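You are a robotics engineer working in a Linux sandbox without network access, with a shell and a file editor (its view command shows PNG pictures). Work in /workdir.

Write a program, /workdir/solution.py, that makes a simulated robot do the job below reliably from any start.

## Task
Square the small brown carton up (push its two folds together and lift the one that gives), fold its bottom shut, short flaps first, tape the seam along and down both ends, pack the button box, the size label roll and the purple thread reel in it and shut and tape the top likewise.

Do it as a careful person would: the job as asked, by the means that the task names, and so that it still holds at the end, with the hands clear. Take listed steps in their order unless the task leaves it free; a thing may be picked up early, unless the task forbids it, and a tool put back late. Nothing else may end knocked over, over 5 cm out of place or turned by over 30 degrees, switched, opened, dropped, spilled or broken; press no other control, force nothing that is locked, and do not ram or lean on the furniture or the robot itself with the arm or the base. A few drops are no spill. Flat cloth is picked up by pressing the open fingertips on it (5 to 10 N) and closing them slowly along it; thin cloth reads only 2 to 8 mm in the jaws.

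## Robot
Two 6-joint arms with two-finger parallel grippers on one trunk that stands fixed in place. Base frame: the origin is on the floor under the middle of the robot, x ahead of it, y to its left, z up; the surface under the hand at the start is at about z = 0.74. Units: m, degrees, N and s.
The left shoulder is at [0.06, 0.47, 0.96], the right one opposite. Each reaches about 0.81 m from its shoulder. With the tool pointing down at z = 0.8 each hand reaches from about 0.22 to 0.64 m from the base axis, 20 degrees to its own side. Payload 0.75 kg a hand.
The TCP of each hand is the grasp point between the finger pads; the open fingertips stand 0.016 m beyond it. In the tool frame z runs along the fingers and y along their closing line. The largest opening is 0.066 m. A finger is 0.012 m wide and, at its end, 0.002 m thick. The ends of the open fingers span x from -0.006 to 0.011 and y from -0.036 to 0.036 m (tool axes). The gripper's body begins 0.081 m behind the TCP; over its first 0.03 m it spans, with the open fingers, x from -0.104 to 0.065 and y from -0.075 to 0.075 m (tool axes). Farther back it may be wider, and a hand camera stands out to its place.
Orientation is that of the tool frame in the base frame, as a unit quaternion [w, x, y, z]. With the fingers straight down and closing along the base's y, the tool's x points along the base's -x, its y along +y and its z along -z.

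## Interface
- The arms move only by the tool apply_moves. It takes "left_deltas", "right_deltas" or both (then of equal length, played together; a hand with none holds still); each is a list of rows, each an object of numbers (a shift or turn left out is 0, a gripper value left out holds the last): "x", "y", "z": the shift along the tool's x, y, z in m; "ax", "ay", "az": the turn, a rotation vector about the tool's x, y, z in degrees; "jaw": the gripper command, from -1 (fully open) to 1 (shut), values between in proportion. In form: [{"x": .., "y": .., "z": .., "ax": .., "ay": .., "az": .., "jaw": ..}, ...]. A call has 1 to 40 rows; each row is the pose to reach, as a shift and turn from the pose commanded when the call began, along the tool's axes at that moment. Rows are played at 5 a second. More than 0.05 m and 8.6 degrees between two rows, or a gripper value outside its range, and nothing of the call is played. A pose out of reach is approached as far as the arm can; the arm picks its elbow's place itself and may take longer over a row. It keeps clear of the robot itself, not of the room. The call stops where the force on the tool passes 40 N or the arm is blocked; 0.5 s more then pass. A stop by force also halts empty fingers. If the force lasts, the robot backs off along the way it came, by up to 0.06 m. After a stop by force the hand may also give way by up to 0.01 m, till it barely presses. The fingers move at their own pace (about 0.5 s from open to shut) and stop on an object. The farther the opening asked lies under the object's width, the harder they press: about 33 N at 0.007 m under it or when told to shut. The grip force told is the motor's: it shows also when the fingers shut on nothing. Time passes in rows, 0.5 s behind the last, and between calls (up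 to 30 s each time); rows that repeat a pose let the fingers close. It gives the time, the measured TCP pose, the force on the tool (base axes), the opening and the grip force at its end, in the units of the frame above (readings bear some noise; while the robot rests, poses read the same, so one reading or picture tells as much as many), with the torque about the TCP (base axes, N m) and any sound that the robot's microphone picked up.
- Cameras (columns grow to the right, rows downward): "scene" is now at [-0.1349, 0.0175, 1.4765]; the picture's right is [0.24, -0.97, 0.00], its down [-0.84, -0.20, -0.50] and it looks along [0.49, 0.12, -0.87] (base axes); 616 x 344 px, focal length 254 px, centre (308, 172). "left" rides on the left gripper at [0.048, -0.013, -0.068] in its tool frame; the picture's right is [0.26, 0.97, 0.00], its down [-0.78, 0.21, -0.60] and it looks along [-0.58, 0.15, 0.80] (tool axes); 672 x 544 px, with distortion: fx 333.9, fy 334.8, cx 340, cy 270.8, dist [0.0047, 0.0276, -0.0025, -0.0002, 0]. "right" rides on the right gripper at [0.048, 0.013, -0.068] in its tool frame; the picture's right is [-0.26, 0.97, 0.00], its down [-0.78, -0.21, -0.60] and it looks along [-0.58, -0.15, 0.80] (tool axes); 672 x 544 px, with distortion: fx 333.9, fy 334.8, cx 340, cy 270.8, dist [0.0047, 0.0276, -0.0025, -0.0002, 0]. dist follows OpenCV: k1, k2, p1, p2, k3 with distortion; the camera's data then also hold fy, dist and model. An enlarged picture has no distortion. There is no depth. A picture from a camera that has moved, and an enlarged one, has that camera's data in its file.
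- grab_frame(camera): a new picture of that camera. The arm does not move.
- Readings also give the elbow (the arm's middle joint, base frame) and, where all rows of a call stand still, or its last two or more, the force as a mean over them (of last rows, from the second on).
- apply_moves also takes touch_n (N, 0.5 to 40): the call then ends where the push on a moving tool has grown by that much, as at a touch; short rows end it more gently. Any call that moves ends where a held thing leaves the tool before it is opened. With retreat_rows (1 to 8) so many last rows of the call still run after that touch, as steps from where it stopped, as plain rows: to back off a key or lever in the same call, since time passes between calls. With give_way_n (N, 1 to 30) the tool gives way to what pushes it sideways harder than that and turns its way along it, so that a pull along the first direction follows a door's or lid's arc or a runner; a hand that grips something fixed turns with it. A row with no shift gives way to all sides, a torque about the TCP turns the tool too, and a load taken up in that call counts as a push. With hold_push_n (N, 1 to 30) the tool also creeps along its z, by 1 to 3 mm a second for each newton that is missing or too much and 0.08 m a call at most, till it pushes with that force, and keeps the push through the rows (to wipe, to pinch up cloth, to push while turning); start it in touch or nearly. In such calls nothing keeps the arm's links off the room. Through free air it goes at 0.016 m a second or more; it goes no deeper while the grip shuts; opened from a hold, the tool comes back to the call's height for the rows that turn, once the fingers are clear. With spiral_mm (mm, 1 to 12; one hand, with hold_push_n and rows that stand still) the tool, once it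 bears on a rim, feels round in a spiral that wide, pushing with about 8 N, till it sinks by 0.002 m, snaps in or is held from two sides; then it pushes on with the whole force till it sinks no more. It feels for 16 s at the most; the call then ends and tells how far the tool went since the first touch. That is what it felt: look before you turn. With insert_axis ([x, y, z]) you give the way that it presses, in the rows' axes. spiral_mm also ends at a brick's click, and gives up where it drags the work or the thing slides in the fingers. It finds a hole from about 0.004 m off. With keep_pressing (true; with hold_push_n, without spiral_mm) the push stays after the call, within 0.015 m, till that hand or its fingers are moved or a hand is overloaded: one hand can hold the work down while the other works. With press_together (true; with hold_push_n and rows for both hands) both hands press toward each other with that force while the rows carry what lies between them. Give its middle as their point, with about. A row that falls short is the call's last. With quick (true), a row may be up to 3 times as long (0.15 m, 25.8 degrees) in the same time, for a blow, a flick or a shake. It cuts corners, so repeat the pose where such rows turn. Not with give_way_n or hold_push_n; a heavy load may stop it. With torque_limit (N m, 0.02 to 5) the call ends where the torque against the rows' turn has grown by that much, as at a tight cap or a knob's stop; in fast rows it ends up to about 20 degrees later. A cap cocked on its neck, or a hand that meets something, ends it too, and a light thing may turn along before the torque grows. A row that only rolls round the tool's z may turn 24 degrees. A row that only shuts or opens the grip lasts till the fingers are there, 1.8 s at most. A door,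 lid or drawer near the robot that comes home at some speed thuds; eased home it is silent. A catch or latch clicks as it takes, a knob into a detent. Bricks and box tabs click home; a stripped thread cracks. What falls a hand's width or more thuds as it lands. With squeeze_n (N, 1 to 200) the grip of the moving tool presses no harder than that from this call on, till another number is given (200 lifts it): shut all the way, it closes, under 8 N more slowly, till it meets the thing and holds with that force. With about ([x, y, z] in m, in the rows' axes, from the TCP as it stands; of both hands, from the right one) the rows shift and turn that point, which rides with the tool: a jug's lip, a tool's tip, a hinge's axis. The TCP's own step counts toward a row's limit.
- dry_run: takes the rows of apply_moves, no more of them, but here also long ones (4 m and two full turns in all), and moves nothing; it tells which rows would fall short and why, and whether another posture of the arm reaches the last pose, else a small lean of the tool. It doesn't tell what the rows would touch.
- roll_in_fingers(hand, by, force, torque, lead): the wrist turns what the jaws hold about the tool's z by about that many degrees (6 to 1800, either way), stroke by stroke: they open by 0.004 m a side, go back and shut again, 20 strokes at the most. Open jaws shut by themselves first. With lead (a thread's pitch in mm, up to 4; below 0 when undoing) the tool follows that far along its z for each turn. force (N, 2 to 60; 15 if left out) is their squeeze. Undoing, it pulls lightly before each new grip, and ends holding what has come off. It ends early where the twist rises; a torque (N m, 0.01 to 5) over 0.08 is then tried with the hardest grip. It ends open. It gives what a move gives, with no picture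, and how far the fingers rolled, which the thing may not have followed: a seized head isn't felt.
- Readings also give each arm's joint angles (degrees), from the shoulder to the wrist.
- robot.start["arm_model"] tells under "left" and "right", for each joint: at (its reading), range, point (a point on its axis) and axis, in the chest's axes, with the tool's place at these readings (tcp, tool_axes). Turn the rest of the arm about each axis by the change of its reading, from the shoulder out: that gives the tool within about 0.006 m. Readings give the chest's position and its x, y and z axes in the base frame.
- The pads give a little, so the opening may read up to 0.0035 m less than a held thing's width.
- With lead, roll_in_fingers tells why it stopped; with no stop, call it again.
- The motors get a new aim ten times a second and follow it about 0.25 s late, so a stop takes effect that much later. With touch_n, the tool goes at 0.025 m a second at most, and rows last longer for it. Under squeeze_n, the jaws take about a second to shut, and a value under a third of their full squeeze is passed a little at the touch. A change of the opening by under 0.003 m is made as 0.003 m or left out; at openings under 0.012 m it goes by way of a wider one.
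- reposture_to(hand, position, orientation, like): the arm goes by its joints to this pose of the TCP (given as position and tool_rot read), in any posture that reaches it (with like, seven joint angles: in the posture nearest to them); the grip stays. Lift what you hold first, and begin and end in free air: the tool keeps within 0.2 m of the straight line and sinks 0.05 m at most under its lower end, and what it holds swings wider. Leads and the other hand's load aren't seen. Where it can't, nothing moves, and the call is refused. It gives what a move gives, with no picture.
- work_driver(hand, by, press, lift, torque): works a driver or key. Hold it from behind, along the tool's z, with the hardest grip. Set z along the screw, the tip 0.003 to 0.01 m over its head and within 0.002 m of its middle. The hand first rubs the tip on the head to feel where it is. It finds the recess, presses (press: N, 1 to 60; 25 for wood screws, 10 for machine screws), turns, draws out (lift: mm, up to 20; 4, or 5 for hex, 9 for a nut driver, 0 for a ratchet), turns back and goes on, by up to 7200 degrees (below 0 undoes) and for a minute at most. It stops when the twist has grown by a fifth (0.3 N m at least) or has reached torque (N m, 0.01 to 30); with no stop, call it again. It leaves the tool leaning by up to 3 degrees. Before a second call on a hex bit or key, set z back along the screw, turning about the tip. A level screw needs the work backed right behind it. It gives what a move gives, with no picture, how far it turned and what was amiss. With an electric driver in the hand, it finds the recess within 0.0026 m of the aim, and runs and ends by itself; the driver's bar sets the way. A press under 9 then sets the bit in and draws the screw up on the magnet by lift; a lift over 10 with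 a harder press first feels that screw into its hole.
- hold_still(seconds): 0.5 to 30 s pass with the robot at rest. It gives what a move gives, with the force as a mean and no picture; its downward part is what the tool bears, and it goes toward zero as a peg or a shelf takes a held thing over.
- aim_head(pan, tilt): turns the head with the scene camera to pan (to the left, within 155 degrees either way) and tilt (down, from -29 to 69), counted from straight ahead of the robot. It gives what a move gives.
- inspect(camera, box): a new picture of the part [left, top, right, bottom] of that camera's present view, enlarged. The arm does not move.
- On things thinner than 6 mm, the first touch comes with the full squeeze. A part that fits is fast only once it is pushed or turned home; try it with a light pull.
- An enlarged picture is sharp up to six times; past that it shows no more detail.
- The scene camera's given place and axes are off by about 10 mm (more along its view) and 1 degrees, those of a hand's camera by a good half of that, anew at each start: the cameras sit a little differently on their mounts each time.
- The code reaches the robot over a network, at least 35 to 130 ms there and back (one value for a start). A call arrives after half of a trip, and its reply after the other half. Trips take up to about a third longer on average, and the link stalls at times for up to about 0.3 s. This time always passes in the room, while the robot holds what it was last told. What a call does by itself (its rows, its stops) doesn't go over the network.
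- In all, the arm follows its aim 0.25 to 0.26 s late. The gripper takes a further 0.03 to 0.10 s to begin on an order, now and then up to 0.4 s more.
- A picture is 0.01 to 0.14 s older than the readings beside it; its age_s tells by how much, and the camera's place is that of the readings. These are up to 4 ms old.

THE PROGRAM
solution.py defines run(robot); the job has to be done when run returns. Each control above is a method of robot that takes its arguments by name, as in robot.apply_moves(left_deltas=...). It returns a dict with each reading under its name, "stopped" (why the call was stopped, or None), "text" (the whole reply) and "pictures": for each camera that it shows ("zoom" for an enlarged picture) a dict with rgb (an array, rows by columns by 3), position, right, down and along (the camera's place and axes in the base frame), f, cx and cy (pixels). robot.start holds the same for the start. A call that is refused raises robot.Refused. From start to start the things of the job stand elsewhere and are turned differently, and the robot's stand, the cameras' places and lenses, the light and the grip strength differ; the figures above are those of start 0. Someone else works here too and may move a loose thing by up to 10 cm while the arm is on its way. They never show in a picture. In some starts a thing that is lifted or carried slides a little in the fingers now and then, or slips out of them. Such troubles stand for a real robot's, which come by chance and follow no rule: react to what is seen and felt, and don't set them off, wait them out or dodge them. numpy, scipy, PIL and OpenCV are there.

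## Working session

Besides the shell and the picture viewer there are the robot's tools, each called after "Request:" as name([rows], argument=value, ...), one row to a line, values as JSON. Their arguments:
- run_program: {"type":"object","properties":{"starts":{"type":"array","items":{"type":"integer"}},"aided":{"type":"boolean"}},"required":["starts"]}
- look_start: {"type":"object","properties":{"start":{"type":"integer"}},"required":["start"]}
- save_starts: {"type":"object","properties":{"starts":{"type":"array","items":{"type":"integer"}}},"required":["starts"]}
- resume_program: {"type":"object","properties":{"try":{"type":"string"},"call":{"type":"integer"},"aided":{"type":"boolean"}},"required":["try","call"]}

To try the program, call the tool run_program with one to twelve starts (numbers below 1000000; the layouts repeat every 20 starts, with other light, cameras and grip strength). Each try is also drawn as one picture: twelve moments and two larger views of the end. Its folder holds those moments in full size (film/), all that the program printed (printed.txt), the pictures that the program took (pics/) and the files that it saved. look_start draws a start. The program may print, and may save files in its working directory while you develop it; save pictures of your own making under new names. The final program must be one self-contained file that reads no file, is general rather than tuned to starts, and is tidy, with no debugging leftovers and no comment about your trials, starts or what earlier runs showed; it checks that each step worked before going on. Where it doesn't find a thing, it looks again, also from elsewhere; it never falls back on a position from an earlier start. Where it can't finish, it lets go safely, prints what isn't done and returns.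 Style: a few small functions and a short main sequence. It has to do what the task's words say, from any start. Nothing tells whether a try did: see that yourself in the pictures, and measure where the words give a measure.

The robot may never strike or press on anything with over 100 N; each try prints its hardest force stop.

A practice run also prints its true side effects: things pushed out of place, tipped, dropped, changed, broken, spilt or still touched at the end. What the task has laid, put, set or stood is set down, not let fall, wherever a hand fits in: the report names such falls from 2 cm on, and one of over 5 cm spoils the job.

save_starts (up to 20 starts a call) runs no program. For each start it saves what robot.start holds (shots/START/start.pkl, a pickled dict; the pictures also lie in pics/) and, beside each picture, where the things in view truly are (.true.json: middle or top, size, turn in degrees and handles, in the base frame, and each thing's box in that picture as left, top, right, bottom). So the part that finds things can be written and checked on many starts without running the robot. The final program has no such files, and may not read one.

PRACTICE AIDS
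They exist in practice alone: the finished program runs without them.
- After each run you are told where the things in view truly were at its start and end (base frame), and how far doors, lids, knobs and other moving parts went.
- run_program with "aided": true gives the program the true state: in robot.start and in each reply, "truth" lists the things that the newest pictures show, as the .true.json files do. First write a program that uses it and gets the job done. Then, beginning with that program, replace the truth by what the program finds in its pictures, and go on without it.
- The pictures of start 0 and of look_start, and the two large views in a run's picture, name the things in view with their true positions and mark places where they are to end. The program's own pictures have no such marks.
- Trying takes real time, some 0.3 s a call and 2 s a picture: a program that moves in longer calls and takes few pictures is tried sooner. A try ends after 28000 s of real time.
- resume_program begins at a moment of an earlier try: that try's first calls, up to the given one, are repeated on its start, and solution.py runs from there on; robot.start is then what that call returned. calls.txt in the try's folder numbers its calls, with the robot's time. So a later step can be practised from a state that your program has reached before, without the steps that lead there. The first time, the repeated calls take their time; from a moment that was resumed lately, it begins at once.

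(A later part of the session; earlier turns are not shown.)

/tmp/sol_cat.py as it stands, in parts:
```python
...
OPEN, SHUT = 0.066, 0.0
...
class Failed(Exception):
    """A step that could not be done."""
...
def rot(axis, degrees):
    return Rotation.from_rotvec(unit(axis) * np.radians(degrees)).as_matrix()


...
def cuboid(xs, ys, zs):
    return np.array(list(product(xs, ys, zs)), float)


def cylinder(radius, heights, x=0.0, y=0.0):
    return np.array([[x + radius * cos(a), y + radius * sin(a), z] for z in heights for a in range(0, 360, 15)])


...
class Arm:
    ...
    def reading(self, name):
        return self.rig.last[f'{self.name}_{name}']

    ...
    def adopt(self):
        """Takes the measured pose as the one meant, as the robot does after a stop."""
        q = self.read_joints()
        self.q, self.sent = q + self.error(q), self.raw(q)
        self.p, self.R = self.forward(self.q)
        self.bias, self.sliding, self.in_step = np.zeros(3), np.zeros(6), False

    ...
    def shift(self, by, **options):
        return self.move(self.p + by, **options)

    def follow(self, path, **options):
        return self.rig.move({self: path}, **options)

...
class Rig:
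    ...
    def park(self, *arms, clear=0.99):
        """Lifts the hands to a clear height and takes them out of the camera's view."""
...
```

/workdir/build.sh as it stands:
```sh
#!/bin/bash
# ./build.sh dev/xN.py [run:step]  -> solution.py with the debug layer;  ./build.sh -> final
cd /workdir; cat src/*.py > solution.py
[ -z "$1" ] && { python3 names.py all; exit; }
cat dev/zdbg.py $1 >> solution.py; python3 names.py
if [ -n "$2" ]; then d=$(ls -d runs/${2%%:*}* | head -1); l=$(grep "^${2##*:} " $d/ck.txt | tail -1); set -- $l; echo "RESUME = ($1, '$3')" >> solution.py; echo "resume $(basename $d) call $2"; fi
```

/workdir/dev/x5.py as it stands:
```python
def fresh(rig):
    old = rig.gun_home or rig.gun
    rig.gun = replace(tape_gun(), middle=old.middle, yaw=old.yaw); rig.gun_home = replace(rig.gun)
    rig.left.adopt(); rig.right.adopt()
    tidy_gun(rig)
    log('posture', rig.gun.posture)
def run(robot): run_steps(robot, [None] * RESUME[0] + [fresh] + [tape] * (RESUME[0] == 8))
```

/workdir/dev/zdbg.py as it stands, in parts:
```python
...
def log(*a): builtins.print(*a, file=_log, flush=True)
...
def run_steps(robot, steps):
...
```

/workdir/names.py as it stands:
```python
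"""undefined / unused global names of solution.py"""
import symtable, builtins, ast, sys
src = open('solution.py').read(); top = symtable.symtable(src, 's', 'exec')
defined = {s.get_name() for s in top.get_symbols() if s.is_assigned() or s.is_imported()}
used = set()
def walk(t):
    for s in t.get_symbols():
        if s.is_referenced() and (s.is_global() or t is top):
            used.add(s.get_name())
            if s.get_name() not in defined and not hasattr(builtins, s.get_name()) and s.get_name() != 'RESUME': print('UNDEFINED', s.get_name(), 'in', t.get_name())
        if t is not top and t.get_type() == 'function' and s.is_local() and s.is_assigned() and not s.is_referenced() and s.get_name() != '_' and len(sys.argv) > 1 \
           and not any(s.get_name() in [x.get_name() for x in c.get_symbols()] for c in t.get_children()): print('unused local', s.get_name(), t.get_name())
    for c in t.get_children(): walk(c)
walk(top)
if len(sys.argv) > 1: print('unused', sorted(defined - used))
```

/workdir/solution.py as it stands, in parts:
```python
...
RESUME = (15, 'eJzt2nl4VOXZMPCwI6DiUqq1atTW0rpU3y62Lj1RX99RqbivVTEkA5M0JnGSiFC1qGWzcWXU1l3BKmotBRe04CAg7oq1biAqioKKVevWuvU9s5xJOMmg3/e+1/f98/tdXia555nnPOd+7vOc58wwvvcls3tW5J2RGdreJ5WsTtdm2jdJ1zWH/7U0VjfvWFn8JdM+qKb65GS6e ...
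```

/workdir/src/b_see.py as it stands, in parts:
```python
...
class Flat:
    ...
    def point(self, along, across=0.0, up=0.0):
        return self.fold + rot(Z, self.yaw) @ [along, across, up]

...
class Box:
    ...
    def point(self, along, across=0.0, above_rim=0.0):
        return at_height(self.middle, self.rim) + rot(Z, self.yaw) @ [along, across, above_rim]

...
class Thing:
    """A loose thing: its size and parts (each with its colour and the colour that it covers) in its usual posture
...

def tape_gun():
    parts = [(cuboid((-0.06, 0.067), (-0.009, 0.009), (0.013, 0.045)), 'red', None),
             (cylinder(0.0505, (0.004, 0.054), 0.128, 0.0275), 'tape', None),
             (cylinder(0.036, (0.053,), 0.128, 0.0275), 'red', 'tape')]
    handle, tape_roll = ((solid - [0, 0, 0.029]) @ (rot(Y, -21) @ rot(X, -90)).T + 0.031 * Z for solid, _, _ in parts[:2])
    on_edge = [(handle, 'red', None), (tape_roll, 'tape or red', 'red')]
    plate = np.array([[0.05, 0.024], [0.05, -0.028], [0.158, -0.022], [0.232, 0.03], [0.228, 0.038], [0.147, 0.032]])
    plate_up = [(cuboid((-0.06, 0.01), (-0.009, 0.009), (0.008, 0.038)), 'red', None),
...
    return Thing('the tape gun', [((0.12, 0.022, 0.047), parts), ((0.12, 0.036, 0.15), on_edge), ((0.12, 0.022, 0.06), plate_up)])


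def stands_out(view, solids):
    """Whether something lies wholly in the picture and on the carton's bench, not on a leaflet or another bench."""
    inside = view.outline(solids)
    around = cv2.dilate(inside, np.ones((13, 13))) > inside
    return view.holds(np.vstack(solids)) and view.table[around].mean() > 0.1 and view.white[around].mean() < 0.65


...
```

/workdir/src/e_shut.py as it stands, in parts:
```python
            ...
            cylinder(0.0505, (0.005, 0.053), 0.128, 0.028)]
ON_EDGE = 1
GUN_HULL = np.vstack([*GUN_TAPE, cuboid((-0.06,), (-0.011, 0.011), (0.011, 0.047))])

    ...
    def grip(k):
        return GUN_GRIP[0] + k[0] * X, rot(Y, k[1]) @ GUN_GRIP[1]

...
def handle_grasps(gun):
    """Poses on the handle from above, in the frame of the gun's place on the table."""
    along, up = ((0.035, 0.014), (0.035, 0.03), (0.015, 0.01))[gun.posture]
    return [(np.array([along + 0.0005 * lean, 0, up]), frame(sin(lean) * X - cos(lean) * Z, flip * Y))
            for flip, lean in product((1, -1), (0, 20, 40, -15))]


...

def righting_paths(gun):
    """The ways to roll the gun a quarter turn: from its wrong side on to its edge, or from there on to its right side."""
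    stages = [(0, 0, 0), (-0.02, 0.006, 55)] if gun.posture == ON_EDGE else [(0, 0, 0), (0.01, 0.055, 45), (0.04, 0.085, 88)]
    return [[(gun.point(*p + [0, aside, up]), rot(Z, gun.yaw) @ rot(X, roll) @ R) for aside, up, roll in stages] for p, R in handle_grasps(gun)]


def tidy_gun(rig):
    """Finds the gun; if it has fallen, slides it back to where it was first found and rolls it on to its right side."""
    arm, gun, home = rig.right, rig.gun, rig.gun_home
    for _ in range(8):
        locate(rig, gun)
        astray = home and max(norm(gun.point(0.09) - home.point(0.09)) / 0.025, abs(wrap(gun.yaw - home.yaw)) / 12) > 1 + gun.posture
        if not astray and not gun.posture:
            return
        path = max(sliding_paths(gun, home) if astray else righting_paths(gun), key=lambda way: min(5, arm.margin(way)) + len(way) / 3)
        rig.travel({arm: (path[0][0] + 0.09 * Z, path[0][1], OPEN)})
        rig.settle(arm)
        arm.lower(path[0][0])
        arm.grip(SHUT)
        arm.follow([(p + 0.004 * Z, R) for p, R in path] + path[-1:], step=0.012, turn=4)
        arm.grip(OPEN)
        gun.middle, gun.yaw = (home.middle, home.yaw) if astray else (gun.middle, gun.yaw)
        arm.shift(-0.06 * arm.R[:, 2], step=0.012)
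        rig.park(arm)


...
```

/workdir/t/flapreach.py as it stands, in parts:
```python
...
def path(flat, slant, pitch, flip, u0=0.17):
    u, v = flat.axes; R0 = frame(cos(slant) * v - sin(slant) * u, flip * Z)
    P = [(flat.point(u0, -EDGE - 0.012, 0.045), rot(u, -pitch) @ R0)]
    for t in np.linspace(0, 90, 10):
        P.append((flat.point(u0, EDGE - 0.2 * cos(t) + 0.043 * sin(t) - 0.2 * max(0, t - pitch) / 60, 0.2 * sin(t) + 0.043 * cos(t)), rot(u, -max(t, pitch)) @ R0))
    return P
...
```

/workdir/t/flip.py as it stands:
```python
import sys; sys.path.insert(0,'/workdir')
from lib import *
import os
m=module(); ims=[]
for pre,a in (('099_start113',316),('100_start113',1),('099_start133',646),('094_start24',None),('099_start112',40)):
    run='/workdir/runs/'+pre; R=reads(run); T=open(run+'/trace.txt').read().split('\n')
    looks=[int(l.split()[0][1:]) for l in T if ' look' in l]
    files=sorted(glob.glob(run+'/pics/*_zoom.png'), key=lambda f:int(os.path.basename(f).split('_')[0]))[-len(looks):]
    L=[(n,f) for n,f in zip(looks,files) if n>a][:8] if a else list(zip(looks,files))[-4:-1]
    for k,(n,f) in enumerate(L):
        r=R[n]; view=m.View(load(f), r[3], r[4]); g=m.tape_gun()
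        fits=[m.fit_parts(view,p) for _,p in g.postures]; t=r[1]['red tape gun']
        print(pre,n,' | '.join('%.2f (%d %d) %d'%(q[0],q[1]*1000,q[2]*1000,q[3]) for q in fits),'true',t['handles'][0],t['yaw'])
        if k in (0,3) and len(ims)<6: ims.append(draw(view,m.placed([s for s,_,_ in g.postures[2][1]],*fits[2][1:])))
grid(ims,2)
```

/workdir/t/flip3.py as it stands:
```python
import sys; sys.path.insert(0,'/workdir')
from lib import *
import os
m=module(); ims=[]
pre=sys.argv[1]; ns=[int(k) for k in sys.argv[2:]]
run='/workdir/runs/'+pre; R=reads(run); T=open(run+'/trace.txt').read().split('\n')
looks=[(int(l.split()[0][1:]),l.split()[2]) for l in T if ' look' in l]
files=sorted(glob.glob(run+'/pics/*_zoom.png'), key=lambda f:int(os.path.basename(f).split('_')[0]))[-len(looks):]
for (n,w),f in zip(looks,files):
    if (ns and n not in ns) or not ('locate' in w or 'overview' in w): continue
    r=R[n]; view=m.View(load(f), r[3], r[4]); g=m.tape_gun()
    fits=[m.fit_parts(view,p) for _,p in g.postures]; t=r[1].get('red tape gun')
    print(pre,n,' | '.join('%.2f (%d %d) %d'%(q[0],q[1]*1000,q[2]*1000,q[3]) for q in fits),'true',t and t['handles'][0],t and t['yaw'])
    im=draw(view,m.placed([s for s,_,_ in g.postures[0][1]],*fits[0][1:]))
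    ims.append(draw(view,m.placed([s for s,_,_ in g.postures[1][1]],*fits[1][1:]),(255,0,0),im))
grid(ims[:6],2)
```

```bash
cd /workdir && cut -c1-130 runs/102_start113/trace.txt | grep -v "turn_head\|settle" | head -64; ./build.sh dev/x5.py 099_start133:15
```

```text
#272 t737 look396<look_clos853 || (313 -214 854) y-31 t90 z(806 902) babof=53 fbof=45 lbof=88 lw=87 rbof=89
#273 t737 look396<look_clos853
#274 t743 travel350<tidy_gun1399 |R (477 -573 842) e(1 -2 2) F(-8 1 1) w66
#276 t748 lower246<tidy_gun1401 |R (477 -572 751) e(1 -1 1) F(1 -1 3) w66
#277 t751 grip255<tidy_gun1402 |R (477 -572 750) e(0 -1 0) F(0 -2 4) w22
#278 t758 tidy_gun1403<fresh1844 |R (365 -615 756) e(3 3 2) F(8 0 -5) w22
#279 t760 tidy_gun1403<fresh1844 |R (346 -595 753) e(3 2 3) F(0 0 7) w22
#280 t763 grip255<tidy_gun1404 |R (343 -593 750) e(1 3 0) F(-2 2 4) w66
#281 t764 tidy_gun1406<fresh1844 |R (345 -595 812) e(2 2 2) F(-1 0 -6) w66
#282 t766 park355<tidy_gun1407 |R (343 -594 951) e(1 3 1) F(0 -1 -4) w66
#283 t768 travel350<park356 |R (269 -538 1064) e(-1 2 4) F(5 0 2) w66
#284 t769 park360<tidy_gun1407
#285 t769 look396<look_clos853
#286 t772 travel350<tidy_gun1399 |R (328 -590 837) e(-4 1 -3) F(1 -2 4) w66
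#288 t778 lower246<tidy_gun1401 |R (333 -590 749) e(0 1 -1) F(1 -2 4) w66
#289 t781 grip255<tidy_gun1402 |R (332 -590 749) e(-1 1 -1) F(0 0 2) w22
#290 t786 tidy_gun1403<fresh1844 |R (326 -552 830) e(1 0 -5) F(-4 3 1) w22
#291 t789 grip255<tidy_gun1404 |R (328 -552 831) e(3 0 -4) F(-2 1 1) w66
#292 t790 tidy_gun1406<fresh1844 |R (338 -608 835) e(2 3 -2) F(-5 7 3) w66
#293 t791 park355<tidy_gun1407 |R (338 -607 853) e(2 3 -124) F(5 -6 -8) w66
#294 t796 travel350<park356 |R (266 -540 1068) e(-4 0 8) F(3 -2 4) w66
#295 t797 park360<tidy_gun1407
#296 t797 look396<look_clos853
#297 t797 look396<look_clos853
#298 t802 travel350<tidy_gun1399 |R (484 -652 853) e(-5 1 -7) F(-9 3 0) w66
#301 t808 lower246<tidy_gun1401 |R (488 -653 771) e(0 0 1) F(1 0 3) w66
#302 t812 grip255<tidy_gun1402 |R (485 -652 768) e(-3 1 -2) F(-2 0 2) w0
#303 t818 tidy_gun1403<fresh1844 |R (384 -620 777) e(0 0 3) F(6 -5 -6) w0
#304 t821 tidy_gun1403<fresh1844 |R (361 -593 774) e(0 0 4) F(0 -1 3) w0
#305 t824 grip255<tidy_gun1404 |R (360 -592 773) e(-2 1 3) F(-1 0 2) w66
#306 t826 tidy_gun1406<fresh1844 |R (361 -593 833) e(-1 0 3) F(-1 0 -8) w66
#307 t828 park355<tidy_gun1407 |R (363 -591 974) e(1 1 4) F(-1 0 -4) w66
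#308 t830 travel350<park356 |R (268 -539 1058) e(-2 1 -2) F(4 -2 3) w66
#309 t830 look396<look_clos853
#310 t830 look396<look_clos853
#311 t836 travel350<tidy_gun1399 |R (543 -589 836) e(-5 1 -8) F(-11 3 1) w66
#314 t842 lower246<tidy_gun1401 |R (546 -590 754) e(-1 0 0) F(0 -1 4) w66
#315 t845 grip255<tidy_gun1402 |R (545 -590 752) e(-2 0 -2) F(1 0 1) w0
#316 t851 tidy_gun1403<fresh1844 |R (362 -592 758) e(0 1 4) F(1 -1 4) w0
#317 t855 grip255<tidy_gun1404 |R (361 -592 757) e(-1 1 3) F(-1 0 2) w66
#318 t856 tidy_gun1406<fresh1844 |R (362 -593 820) e(0 0 6) F(1 -1 -5) w66
#319 t858 park355<tidy_gun1407 |R (363 -593 958) e(1 0 4) F(1 1 -4) w66
#320 t860 travel350<park356 |R (267 -539 1059) e(-3 1 -1) F(4 -1 3) w66
#321 t860 look396<look_clos853
#322 t860 look396<look_clos853
#323 t866 travel350<tidy_gun1399 |R (546 -593 853) e(-5 1 -7) F(-10 3 0) w66
#326 t872 lower246<tidy_gun1401 |R (551 -593 771) e(-1 1 1) F(1 -1 3) w66
#327 t876 grip255<tidy_gun1402 |R (550 -592 768) e(-2 2 -2) F(0 -1 1) w0
#328 t881 tidy_gun1403<fresh1844 |R (363 -591 774) e(1 2 4) F(1 0 3) w0
#329 t885 grip255<tidy_gun1404 |R (362 -591 774) e(0 2 4) F(0 0 3) w66
#330 t886 tidy_gun1406<fresh1844 |R (362 -591 835) e(1 1 5) F(1 0 -5) w66
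#331 t888 park355<tidy_gun1407 |R (363 -591 974) e(1 1 4) F(1 1 -5) w66
#332 t890 travel350<park356 |R (268 -539 1059) e(-2 1 -1) F(5 -1 4) w66
#333 t890 look396<look_clos853
#334 t890 look396<look_clos853
#335 t895 travel350<tidy_gun1399 |R (531 -597 853) e(-4 1 -7) F(-11 2 2) w66
#338 t901 lower246<tidy_gun1401 |R (534 -598 771) e(-1 0 1) F(0 0 4) w66
#339 t906 grip255<tidy_gun1402 |R (532 -597 768) e(-4 1 -2) F(-6 2 1) w0
#340 t912 tidy_gun1403<fresh1844 |R (397 -605 779) e(1 2 5) F(7 -2 -5) w0
#341 t914 tidy_gun1403<fresh1844 |R (362 -591 775) e(0 1 5) F(2 -1 3) w0
#342 t918 grip255<tidy_gun1404 |R (360 -591 773) e(-1 1 3) F(1 0 1) w66
#343 t919 tidy_gun1406<fresh1844 |R (362 -592 836) e(1 1 6) F(0 0 -5) w66
#344 t921 park355<tidy_gun1407 |R (363 -592 975) e(1 1 5) F(1 0 -4) w66
#345 t923 travel350<park356 |R (268 -539 1059) e(-2 1 -1) F(5 -2 4) w66
resume 099_start133 call 646
```

Request:
resume_program(try="099_start133", call=646, aided=true)

```text
start 133: the program ran to its end; ended at 1719 s after 68 calls; force stops 0; side effects: none; picture: runs/103_start133/film.png
truly, at the start (base frame, m): small brown carton middle [0.361, -0.241, 0.742], turned -73.0 degrees; button box middle [0.572, 0.003, 0.756], turned -18.0 degrees; small brown carton inside top [0.321, -0.253, 0.808], turned -73.0 degrees; size label roll middle [0.294, -0.04, 0.755], turned -21.0 degrees; purple thread reel middle [0.391, -0.043, 0.769], turned -178.0 degrees; small brown carton back wall middle [0.4, -0.365, 0.75], turned to 178.0 degrees (shut 90.0, open 0.0); small brown carton back top flap middle [0.478, -0.341, 0.75], turned to 0.0 degrees (shut 90.0, open 0.0); red tape gun middle [0.404, -0.568, 0.769], turned 10.0 degrees; small brown carton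 back bottom flap middle [0.322, -0.389, 0.75], turned to 0.0 degrees (shut 90.0, open 0.0); green thumb knob middle [0.349, 0.11, 0.757], turned -90.0 degrees; blue thumb knob middle [0.401, 0.11, 0.757], turned -90.0 degrees; carton leaflet middle [0.636, -0.26, 0.873], turned -90.0 degrees; tension spring middle [0.349, 0.16, 0.757], turned -90.0 degrees; tension spring middle [0.401, 0.16, 0.757], turned -90.0 degrees; yellow thumb knob middle [0.453, 0.11, 0.757], turned -90.0 degrees; spring peg board middle [0.427, 0.135, 0.747], turned -90.0 degrees
truly, at the end (base frame, m): small brown carton middle [0.348, -0.244, 0.79], turned 147.0 degrees; button box middle [0.36, -0.146, 0.763], turned -121.0 degrees; small brown carton inside top [0.384, -0.188, 0.748], turned 147.0 degrees; size label roll middle [0.426, -0.184, 0.762], turned -37.0 degrees; purple thread reel middle [0.367, -0.223, 0.772], turned -80.0 degrees; eyelet bar middle [0.362, 0.34, 0.75], turned -88.0 degrees; red tape gun middle [0.404, -0.567, 0.769], turned 10.0 degrees; tension spring middle [0.349, 0.16, 0.757], turned -90.0 degrees; tension spring middle [0.401, 0.16, 0.757], turned -90.0 degrees; disc peg board middle [0.427, 0.545, 0.753], turned -90.0 degrees; green thumb knob middle [0.349, 0.11, 0.757], turned -90.0 degrees; small brown carton front top flap middle [0.366, -0.216, 0.838], turned to 90.2 degrees (shut 90.0, open 0.0); tension spring middle [0.453, 0.16, 0.757], turned -90.0 degrees; blue thumb knob middle [0.401, 0.11, 0.757], turned -90.0 degrees; spring peg board middle [0.427, 0.135, 0.747], turned -90.0 degrees; small brown carton left top flap middle [0.435, -0.223, 0.834], turned to 90.0 degrees (shut 90.0, open 0.0)
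truly, parts that move: small brown carton back wall turns from 90 (shut) to 0 (open) degrees: 178 at the start, 46.4 to 178 on the way, 91.8 at the end; small brown carton back top flap turns from 90 (shut) to 0 (open) degrees: 0 at the start, -2.1 to 90.4 on the way, 90.4 at the end; small brown carton back bottom flap turns from 90 (shut) to 0 (open) degrees: 0 at the start, -1.5 to 90.4 on the way, 90 at the end; small brown carton front bottom flap turns from 90 (shut) to 0 (open) degrees: 0 at the start, -0.8 to 90.4 on the way, 90 at the end; small brown carton left bottom flap turns from 90 (shut) to 0 (open) degrees: 0 at the start, -0.2 to 143.2 on the way, 89.7 at the end; small brown carton left wall turns from 90 (shut) to 0 (open) degrees: 2 at the start, 2 to 133.6 on the way, 88.2 at the end; small brown carton front top flap turns from 90 (shut) to 0 (open) degrees: 0 at the start, -2.1 to 90.4 on the way, 90.2 at the end; small brown carton left top flap turns from 90 (shut) to 0 (open) degrees: 0 at the start, -0.5 to 141.2 on the way, 90 at the end
```

```bash
cd /workdir && python3 t/flip3.py 102_start113 285 296 297 309 310 321 | cut -c14-; cut -c1-130 runs/103_start133/trace.txt | grep -v "turn_head\|settle" | sed -n 14,52p; grep -n "^#29[0-4]" -A3 runs/102_start113/log.txt | cut -c1-300 | head -20
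```

```text
#660 t1610 travel350<tidy_gun1399 |R (329 -590 838) e(-3 0 -2) F(1 -1 2) w66
#663 t1616 lower246<tidy_gun1401 |R (331 -588 752) e(-1 2 2) F(0 -1 3) w66
#664 t1620 grip255<tidy_gun1402 |R (329 -587 750) e(-3 3 0) F(-2 -2 3) w22
#665 t1626 tidy_gun1403<fresh1844 |R (325 -549 831) e(0 1 -4) F(-5 4 1) w22
#666 t1628 grip255<tidy_gun1404 |R (326 -549 833) e(1 2 -2) F(-3 2 2) w66
#667 t1630 tidy_gun1406<fresh1844 |R (336 -607 837) e(1 2 0) F(-6 7 4) w66
#668 t1631 park355<tidy_gun1407 |R (335 -605 871) e(0 4 -106) F(6 -6 -7) w66
#669 t1635 travel350<park356 |R (266 -542 1068) e(-4 -2 8) F(4 -4 3) w66
#670 t1636 park360<tidy_gun1407
#671 t1636 look396<look_clos853
#674 t1638 look396<overview388
#677 t1640 look396<overview388
#678 t1640 look396<look_clos853
#681 t1646 travel350<tidy_gun1399 |R (309 -570 858) e(-4 1 -2) F(1 -1 4) w66
#684 t1652 lower246<tidy_gun1401 |R (313 -571 770) e(1 0 0) F(1 -2 4) w66
#685 t1656 grip255<tidy_gun1402 |R (312 -570 769) e(0 1 -1) F(0 0 4) w39
#686 t1659 tidy_gun1403<fresh1844 |R (360 -592 770) e(-1 0 0) F(-4 1 6) w39
#687 t1662 grip255<tidy_gun1404 |R (361 -592 770) e(-1 0 0) F(2 -2 -2) w66
#688 t1663 tidy_gun1406<fresh1844 |R (362 -593 829) e(1 -1 -1) F(-1 1 -6) w66
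#689 t1665 park355<tidy_gun1407 |R (362 -592 969) e(1 -1 -1) F(1 1 -4) w66
#690 t1667 travel350<park356 |R (268 -539 1058) e(-2 1 -2) F(5 -2 4) w66
#691 t1667 look396<look_clos853
#692 t1670 travel350<tidy_gun1399 |R (361 -583 857) e(-2 2 -3) F(0 -1 3) w66
#695 t1676 lower246<tidy_gun1401 |R (360 -585 771) e(-2 -1 1) F(0 -1 3) w66
#696 t1680 grip255<tidy_gun1402 |R (358 -585 769) e(-4 -1 -1) F(-1 1 2) w38
#697 t1684 tidy_gun1403<fresh1844 |R (366 -606 776) e(-1 -2 0) F(-6 5 5) w37
#698 t1686 grip255<tidy_gun1404 |R (366 -606 776) e(-2 -2 0) F(-2 1 0) w66
#699 t1688 tidy_gun1406<fresh1844 |R (377 -651 810) e(-1 1 0) F(-7 7 3) w66
#700 t1689 park355<tidy_gun1407 |R (378 -651 948) e(0 1 -2) F(0 -1 -4) w66
#701 t1693 travel350<park356 |R (268 -539 1060) e(-2 1 0) F(3 -3 4) w66
#702 t1693 look396<look_clos853
#703 t1693 look396<look_clos853
#704 t1697 travel350<tidy_gun1399 |R (378 -637 841) e(-4 0 -3) F(-6 2 1) w66
#706 t1702 lower246<tidy_gun1401 |R (381 -635 753) e(-1 2 -1) F(0 -2 4) w66
#707 t1706 grip255<tidy_gun1402 |R (381 -634 753) e(0 2 -1) F(1 0 5) w22
#708 t1709 tidy_gun1403<fresh1844 |R (362 -594 758) e(1 -2 4) F(-1 -3 15) w22
#709 t1712 grip255<tidy_gun1404 |R (361 -591 753) e(-1 1 -1) F(2 -1 3) w66
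#710 t1713 tidy_gun1406<fresh1844 |R (361 -590 815) e(0 1 1) F(0 2 -6) w66
#711 t1715 park355<tidy_gun1407 |R (361 -590 955) e(0 2 1) F(0 0 -5) w66Traceback (most recent call last):
  File "/workdir/t/flip3.py", line 16, in <module>
    grid(ims[:6],2)
    ~~~~^^^^^^^^^^^
  File "/workdir/lib.py", line 23, in grid
    h = max(i.shape[0] for i in ims); w = max(i.shape[1] for i in ims)
ValueError: max() iterable argument is empty
```

View /tmp/m.png

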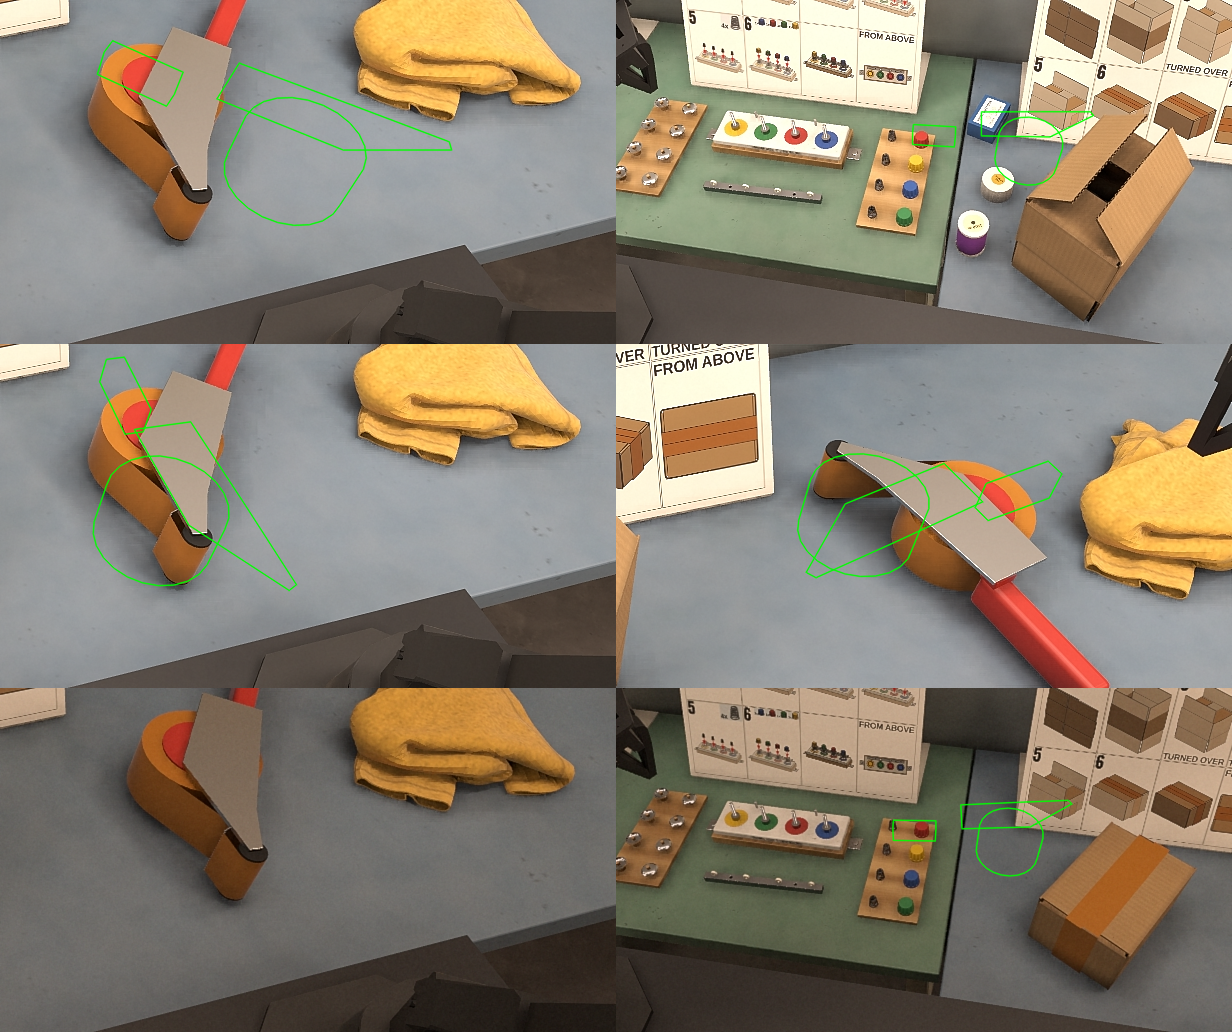

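```bash
cd /workdir && sed -i "s/'locate' in w or/'locate' in w or 'look_clos' in w or/" t/flip3.py t/ident4.py && python3 t/flip3.py 102_start113 285 296 297 309 310 321 | cut -c14-; tail -3 runs/102_start113/printed.txt
```

```text
285 0.00 (503 -714) 102 | 0.35 (304 -591) 8 | 0.71 (317 -593) 10 true [0.307, -0.6, 0.761] 13.0
296 0.53 (510 -737) 85 | 0.88 (500 -689) 110 | 0.39 (518 -658) 77 true [0.376, -0.57, 0.908] 27.0
297 0.53 (509 -737) 85 | 0.90 (501 -685) 112 | 0.62 (475 -538) -52 true [0.376, -0.57, 0.908] 27.0
309 0.46 (554 -625) 98 | 0.69 (557 -628) 102 | 0.53 (530 -657) 133 true [0.419, -0.519, 0.908] 9.0
310 0.49 (551 -624) 97 | 0.69 (556 -624) 102 | 0.47 (569 -661) 79 true [0.419, -0.519, 0.908] 9.0
321 0.48 (554 -625) 98 | 0.67 (557 -627) 101 | 0.51 (534 -651) 135 true [0.419, -0.518, 0.908] 7.0
```

View /tmp/m.png

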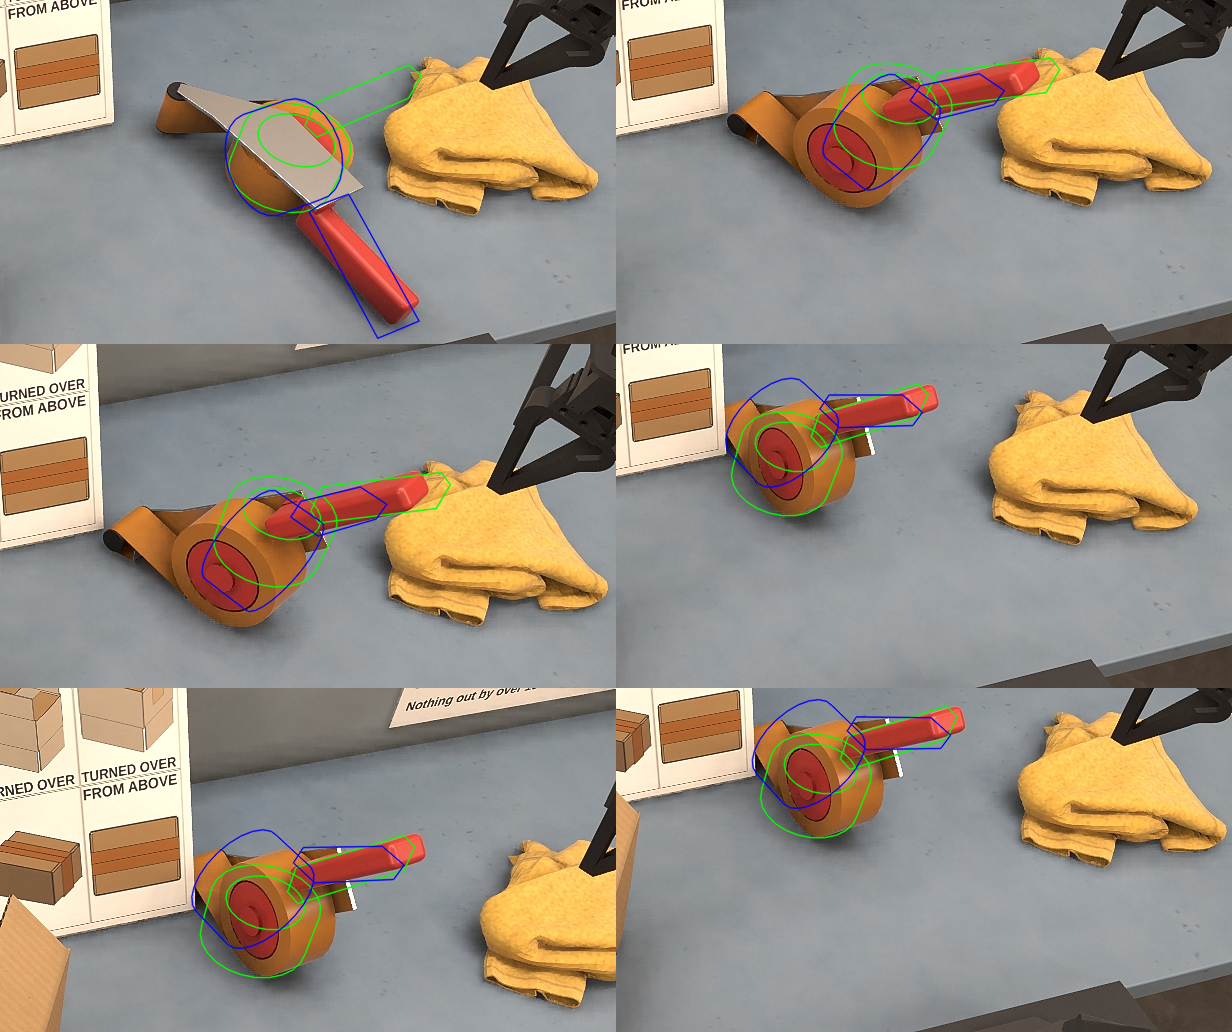

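```bash
cd /workdir && python3 - <<'E'
s=open('src/b_see.py').read()
old=s[s.index("def tape_gun():"):s.index("def stands_out")]
new='''def tape_gun():
    """Its postures: on its plate, on the edge of its roll with the handle down, plate up, and on edge with the handle up."""
    def on_edge(pitch, height):
        handle, tape_roll = ((solid - 0.029 * Z) @ (rot(Y, pitch) @ rot(X, -90)).T + height * Z for solid, _, _ in parts[:2])
        return (0.12, 0.036, 0.15), [(handle, 'red', None), (tape_roll, 'tape or red', 'red')]

    parts = [(cuboid((-0.06, 0.067), (-0.009, 0.009), (0.013, 0.045)), 'red', None),
             (cylinder(0.0505, (0.004, 0.054), 0.128, 0.0275), 'tape', None),
             (cylinder(0.036, (0.053,), 0.128, 0.0275), 'red', 'tape')]
    plate = np.array([[0.05, 0.024], [0.05, -0.028], [0.158, -0.022], [0.232, 0.03], [0.228, 0.038], [0.147, 0.032]])
    plate_up = [(cuboid((-0.06, 0.01), (-0.009, 0.009), (0.008, 0.038)), 'red', None),
                (cylinder(0.0505, (0.006, 0.056), 0.128, -0.0275), 'tape or red', None),
                (np.insert(plate, 2, 0.061, axis=1), 'grey', 'tape or red')]
    return Thing('the tape gun', [((0.12, 0.022, 0.047), parts), on_edge(-21, 0.031), ((0.12, 0.022, 0.06), plate_up), on_edge(52, 0.168)])


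'''
s=s.replace(old,new)
open('src/b_see.py','w').write(s)
s=open('src/e_shut.py').read()
s=s.replace("ON_EDGE = 1\n","")
s=s.replace("((0.035, 0.014), (0.035, 0.03), (0.015, 0.01))[gun.posture]","((0.035, 0.014), (0.035, 0.03), (0.015, 0.01), (0.012, 0.142))[gun.posture]")
old=s[s.index("def righting_paths"):s.index("def tidy_gun")]
new='''def righting_paths(gun):
    """The ways to tip the gun from its edge on to its plate, or from another posture on to its edge."""
    # the handle's shift, the roll about it and the nose's rise
    stages = [[((0, -0.02, 0.006), 55, 0)], [((0, 0.01, 0.05), 45, 0), ((0, 0.04, 0.062), 77, 11)],
              [((-0.065, 0, -0.036), 0, 30), ((-0.115, 0, -0.1), 0, 66)]][gun.posture - 1]
    return [[(gun.point(*p + shift), rot(Z, gun.yaw) @ rot(Y, -rise) @ rot(X, roll) @ R) for shift, roll, rise in [(0, 0, 0)] + stages]
            for p, R in handle_grasps(gun)]


'''
s=s.replace(old,new)
open('src/e_shut.py','w').write(s)
E
sed -i 's/g.postures\[0\]\[1\]\],\*fits\[0\]/g.postures[3][1]],*fits[3]/' t/flip3.py
python3 t/flip3.py 101_start113 275 297 311 358 456 460 555 556 570 585| cut -c14-; python3 t/flip.py | grep "094\|112 4[13]"|cut -c1-150; python3 t/flip3.py 102_start113 285 296 297 309 310 321 | cut -c14-
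```

```text
275 0.20 (502 -584) 117 | 0.30 (488 -566) 125 | 0.69 (485 -579) 137 | 0.21 (344 -397) -37 true [0.488, -0.594, 0.761] 137.0
297 0.18 (315 -596) -11 | 0.35 (303 -592) 8 | 0.72 (313 -595) 11 | 0.22 (231 -485) -79 true [0.305, -0.6, 0.761] 13.0
311 0.52 (286 -581) 6 | 0.92 (283 -582) 15 | 0.34 (250 -568) 51 | 0.36 (315 -441) -39 true [0.272, -0.586, 0.772] 16.0
358 0.49 (445 -576) 14 | 0.90 (443 -579) 23 | 0.26 (447 -596) -8 | 0.36 (472 -428) 283 true [0.429, -0.58, 0.772] 23.0
456 0.45 (463 -573) 16 | 0.89 (463 -576) 24 | 0.26 (468 -592) -8 | 0.34 (491 -423) 281 true [0.45, -0.58, 0.772] 26.0
460 0.44 (463 -575) 16 | 0.91 (461 -576) 24 | 0.48 (581 -540) 216 | 0.35 (481 -430) 285 true [0.45, -0.58, 0.772] 26.0
555 0.86 (466 -592) 10 | 0.80 (455 -586) 29 | 0.00 (530 77) 307 | 0.46 (472 -470) 338 true [0.453, -0.594, 0.769] 9.0
556 0.92 (464 -589) 8 | 0.83 (454 -587) 388 | 0.20 (436 -573) 75 | 0.55 (469 -467) 337 true [0.453, -0.594, 0.769] 9.0
570 0.92 (329 -596) 12 | 0.88 (321 -592) 31 | 0.34 (307 -581) 74 | 0.64 (349 -459) -28 true [0.317, -0.598, 0.769] 12.0
585 0.90 (326 -601) 16 | 0.90 (321 -597) 36 | 0.37 (300 -582) 74 | 0.64 (343 -456) -29 true [0.314, -0.603, 0.769] 16.0
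094_start24 578 0.00 (0 0) 0 | 0.00 (0 0) 0 | 0.00 (0 0) 0 | 0.00 (0 0) 0 true [0.58, -0.491, 0.772] 150.0
094_start24 581 0.00 (738 159) 373 | 0.70 (593 -484) 152 | 0.33 (564 -488) 172 | 0.68 (435 -392) -39 true [0.58, -0.491, 0.772] 150.0
094_start24 584 0.00 (611 -493) 149 | 0.75 (591 -485) 151 | 0.24 (594 -465) 117 | 0.71 (436 -397) -33 true [0.58, -0.491, 0.772] 150.0
099_start112 41 0.90 (381 -583) 4 | 0.82 (372 -579) 24 | 0.25 (422 -591) -10 | 0.51 (402 -469) 337 true [0.371, -0.583, 0.769] 5.0
099_start112 43 0.92 (381 -584) 5 | 0.84 (370 -579) 24 | 0.00 (444 -518) 156 | 0.56 (401 -468) 336 true [0.371, -0.583, 0.769] 5.0
285 0.00 (503 -714) 102 | 0.35 (304 -591) 8 | 0.71 (317 -593) 10 | 0.14 (360 -544) 1 true [0.307, -0.6, 0.761] 13.0
296 0.53 (510 -737) 85 | 0.88 (500 -689) 110 | 0.39 (518 -658) 77 | 0.92 (385 -555) 22 true [0.376, -0.57, 0.908] 27.0
297 0.53 (509 -737) 85 | 0.90 (501 -685) 112 | 0.62 (475 -538) -52 | 0.93 (386 -558) 23 true [0.376, -0.57, 0.908] 27.0
309 0.46 (554 -625) 98 | 0.69 (557 -628) 102 | 0.53 (530 -657) 133 | 0.79 (431 -513) 12 true [0.419, -0.519, 0.908] 9.0
310 0.49 (551 -624) 97 | 0.69 (556 -624) 102 | 0.47 (569 -661) 79 | 0.79 (431 -513) 13 true [0.419, -0.519, 0.908] 9.0
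321 0.48 (554 -625) 98 | 0.67 (557 -627) 101 | 0.51 (534 -651) 135 | 0.81 (430 -510) 11 true [0.419, -0.518, 0.908] 7.0
```

View /tmp/m.png

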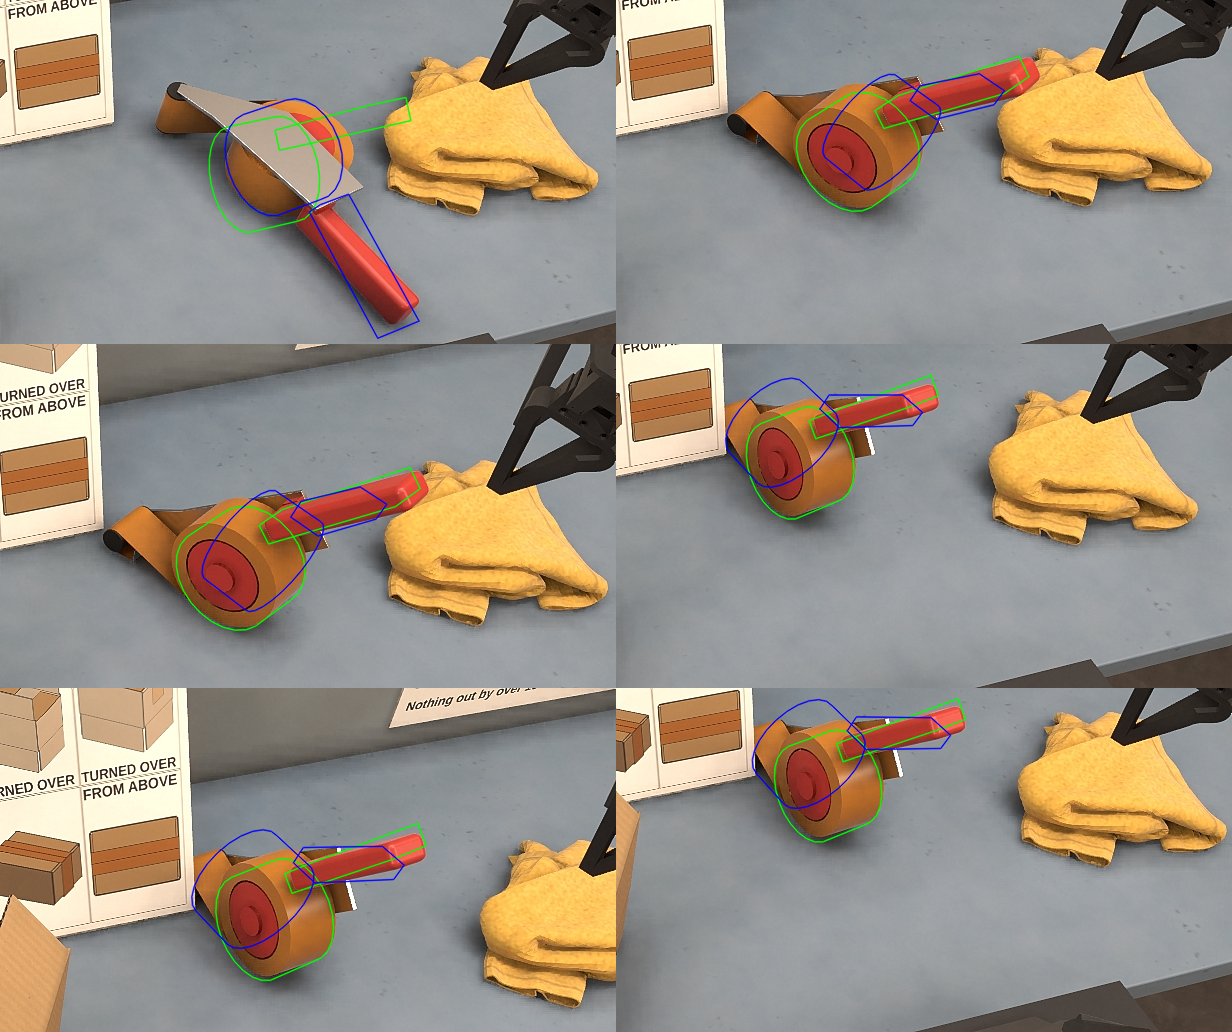

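```bash
cd /workdir && python3 - <<'E'
s=open('src/e_shut.py').read()
s=s.replace("""        arm.follow([(p + 0.004 * Z, R) for p, R in path] + path[-1:], step=0.012, turn=4)
        arm.grip(OPEN)
        gun.middle, gun.yaw = (home.middle, home.yaw) if astray else (gun.middle, gun.yaw)
        arm.shift(-0.06 * arm.R[:, 2], step=0.012)
        rig.park(arm)
""","""        if arm.reading('width') > 0.012:
            arm.follow([(p + 0.004 * Z, R) for p, R in path] + path[-1:], step=0.012, turn=4)
            gun.middle, gun.yaw = (home.middle, home.yaw) if astray else (gun.middle, gun.yaw)
        arm.grip(OPEN)
        arm.shift(-0.06 * arm.R[:, 2], step=0.012)
        rig.park(arm)
    if gun.posture:
        raise Failed('the tape gun could not be laid right')
""")
s=s.replace("and rolls it on to its right side.","and lays it right.")
open('src/e_shut.py','w').write(s)
E
cat > dev/x6.py <<'E'
def fresh(rig):
    old = rig.gun_home or rig.gun
    rig.gun = replace(tape_gun(), middle=old.middle, yaw=old.yaw); rig.gun_home = replace(rig.gun)
    rig.left.adopt(); rig.right.adopt()
    tidy_gun(rig)
    log('posture', rig.gun.posture)
def run(robot): run_steps(robot, [None] * RESUME[0] + [fresh])
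E
sed -n 338,342p runs/102_start113/calls.txt; ./build.sh dev/x6.py 099_start113:8
```

```text
338 791.2 s apply_moves
339 796.1 s apply_moves
340 796.9 s reposture_to
341 797.0 s inspect
342 797.6 s inspect
resume 099_start113 call 271
```

Request:
resume_program(try="102_start113", call=340, aided=true)

```text
start 113: the program ran to its end; ended at 908 s after 56 calls; force stops 0; side effects: none; picture: runs/104_start113/film.png
truly, at the start (base frame, m): small brown carton middle [0.361, -0.241, 0.742], turned -73.0 degrees; button box middle [0.572, 0.003, 0.756], turned -18.0 degrees; small brown carton inside top [0.321, -0.253, 0.808], turned -73.0 degrees; size label roll middle [0.294, -0.04, 0.755], turned -21.0 degrees; purple thread reel middle [0.391, -0.043, 0.769], turned -178.0 degrees; green thumb knob middle [0.349, 0.11, 0.757], turned -90.0 degrees; blue thumb knob middle [0.401, 0.11, 0.757], turned -90.0 degrees; small brown carton back wall middle [0.4, -0.365, 0.75], turned to 178.0 degrees (shut 90.0, open 0.0); tension spring middle [0.349, 0.16, 0.757], turned -90.0 degrees; small brown carton left wall middle [0.353, -0.212, 0.748], turned to 2.0 degrees (shut 90.0, open 0.0); small brown carton back top flap middle [0.478, -0.341, 0.75], turned to 0.0 degrees (shut 90.0, open 0.0); small brown carton back bottom flap middle [0.322, -0.389, 0.75], turned to 0.0 degrees (shut 90.0, open 0.0); yellow thumb knob middle [0.453, 0.11, 0.757], turned -90.0 degrees; small brown carton left bottom flap middle [0.279, -0.235, 0.748], turned to 0.0 degrees (shut 90.0, open 0.0); small brown carton left top flap middle [0.427, -0.189, 0.748], turned to 0.0 degrees (shut 90.0, open 0.0); spring peg board middle [0.427, 0.135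, 0.747], turned -90.0 degrees
truly, at the end (base frame, m): small brown carton middle [0.313, -0.214, 0.854], turned -31.0 degrees; button box middle [0.572, 0.003, 0.756], turned -18.0 degrees; small brown carton inside top [0.348, -0.157, 0.896], turned -31.0 degrees; size label roll middle [0.434, -0.023, 0.755], turned 50.0 degrees; purple thread reel middle [0.328, 0.006, 0.769], turned 115.0 degrees; eyelet bar middle [0.362, 0.34, 0.75], turned -88.0 degrees; red tape gun middle [0.404, -0.57, 0.769], turned 10.0 degrees; small brown carton front bottom flap middle [0.325, -0.194, 0.925], turned to 45.4 degrees (shut 90.0, open 0.0); tension spring middle [0.349, 0.16, 0.757], turned -90.0 degrees; tension spring middle [0.401, 0.16, 0.757], turned -90.0 degrees; disc peg board middle [0.427, 0.545, 0.753], turned -90.0 degrees; green thumb knob middle [0.349, 0.11, 0.757], turned -90.0 degrees; small brown carton right bottom flap middle [0.406, -0.191, 0.899], turned to 89.2 degrees (shut 90.0, open 0.0); tension spring middle [0.453, 0.16, 0.757], turned -90.0 degrees; blue thumb knob middle [0.401, 0.11, 0.757], turned -90.0 degrees; spring peg board middle [0.427, 0.135, 0.747], turned -90.0 degrees
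truly, parts that move: small brown carton back wall turns from 90 (shut) to 0 (open) degrees: 178 at the start, 178 to 178 on the way, 178 at the end; small brown carton left wall turns from 90 (shut) to 0 (open) degrees: 2 at the start, 2 to 2 on the way, 2 at the end; small brown carton back top flap turns from 90 (shut) to 0 (open) degrees: 0 at the start, 0 to 0 on the way, 0 at the end; small brown carton back bottom flap turns from 90 (shut) to 0 (open) degrees: 0 at the start, 0 to 0 on the way, 0 at the end; small brown carton left bottom flap turns from 90 (shut) to 0 (open) degrees: 0 at the start, 0 to 0 on the way, 0 at the end; small brown carton left top flap turns from 90 (shut) to 0 (open) degrees: 0 at the start, 0 to 0 on the way, 0 at the end; small brown carton front bottom flap turns from 90 (shut) to 0 (open) degrees: 45.4 at the start, 45.4 to 45.4 on the way, 45.4 at the end; small brown carton right bottom flap turns from 90 (shut) to 0 (open) degrees: 89.2 at the start, 89.2 to 89.2 on the way, 89.2 at the end
```

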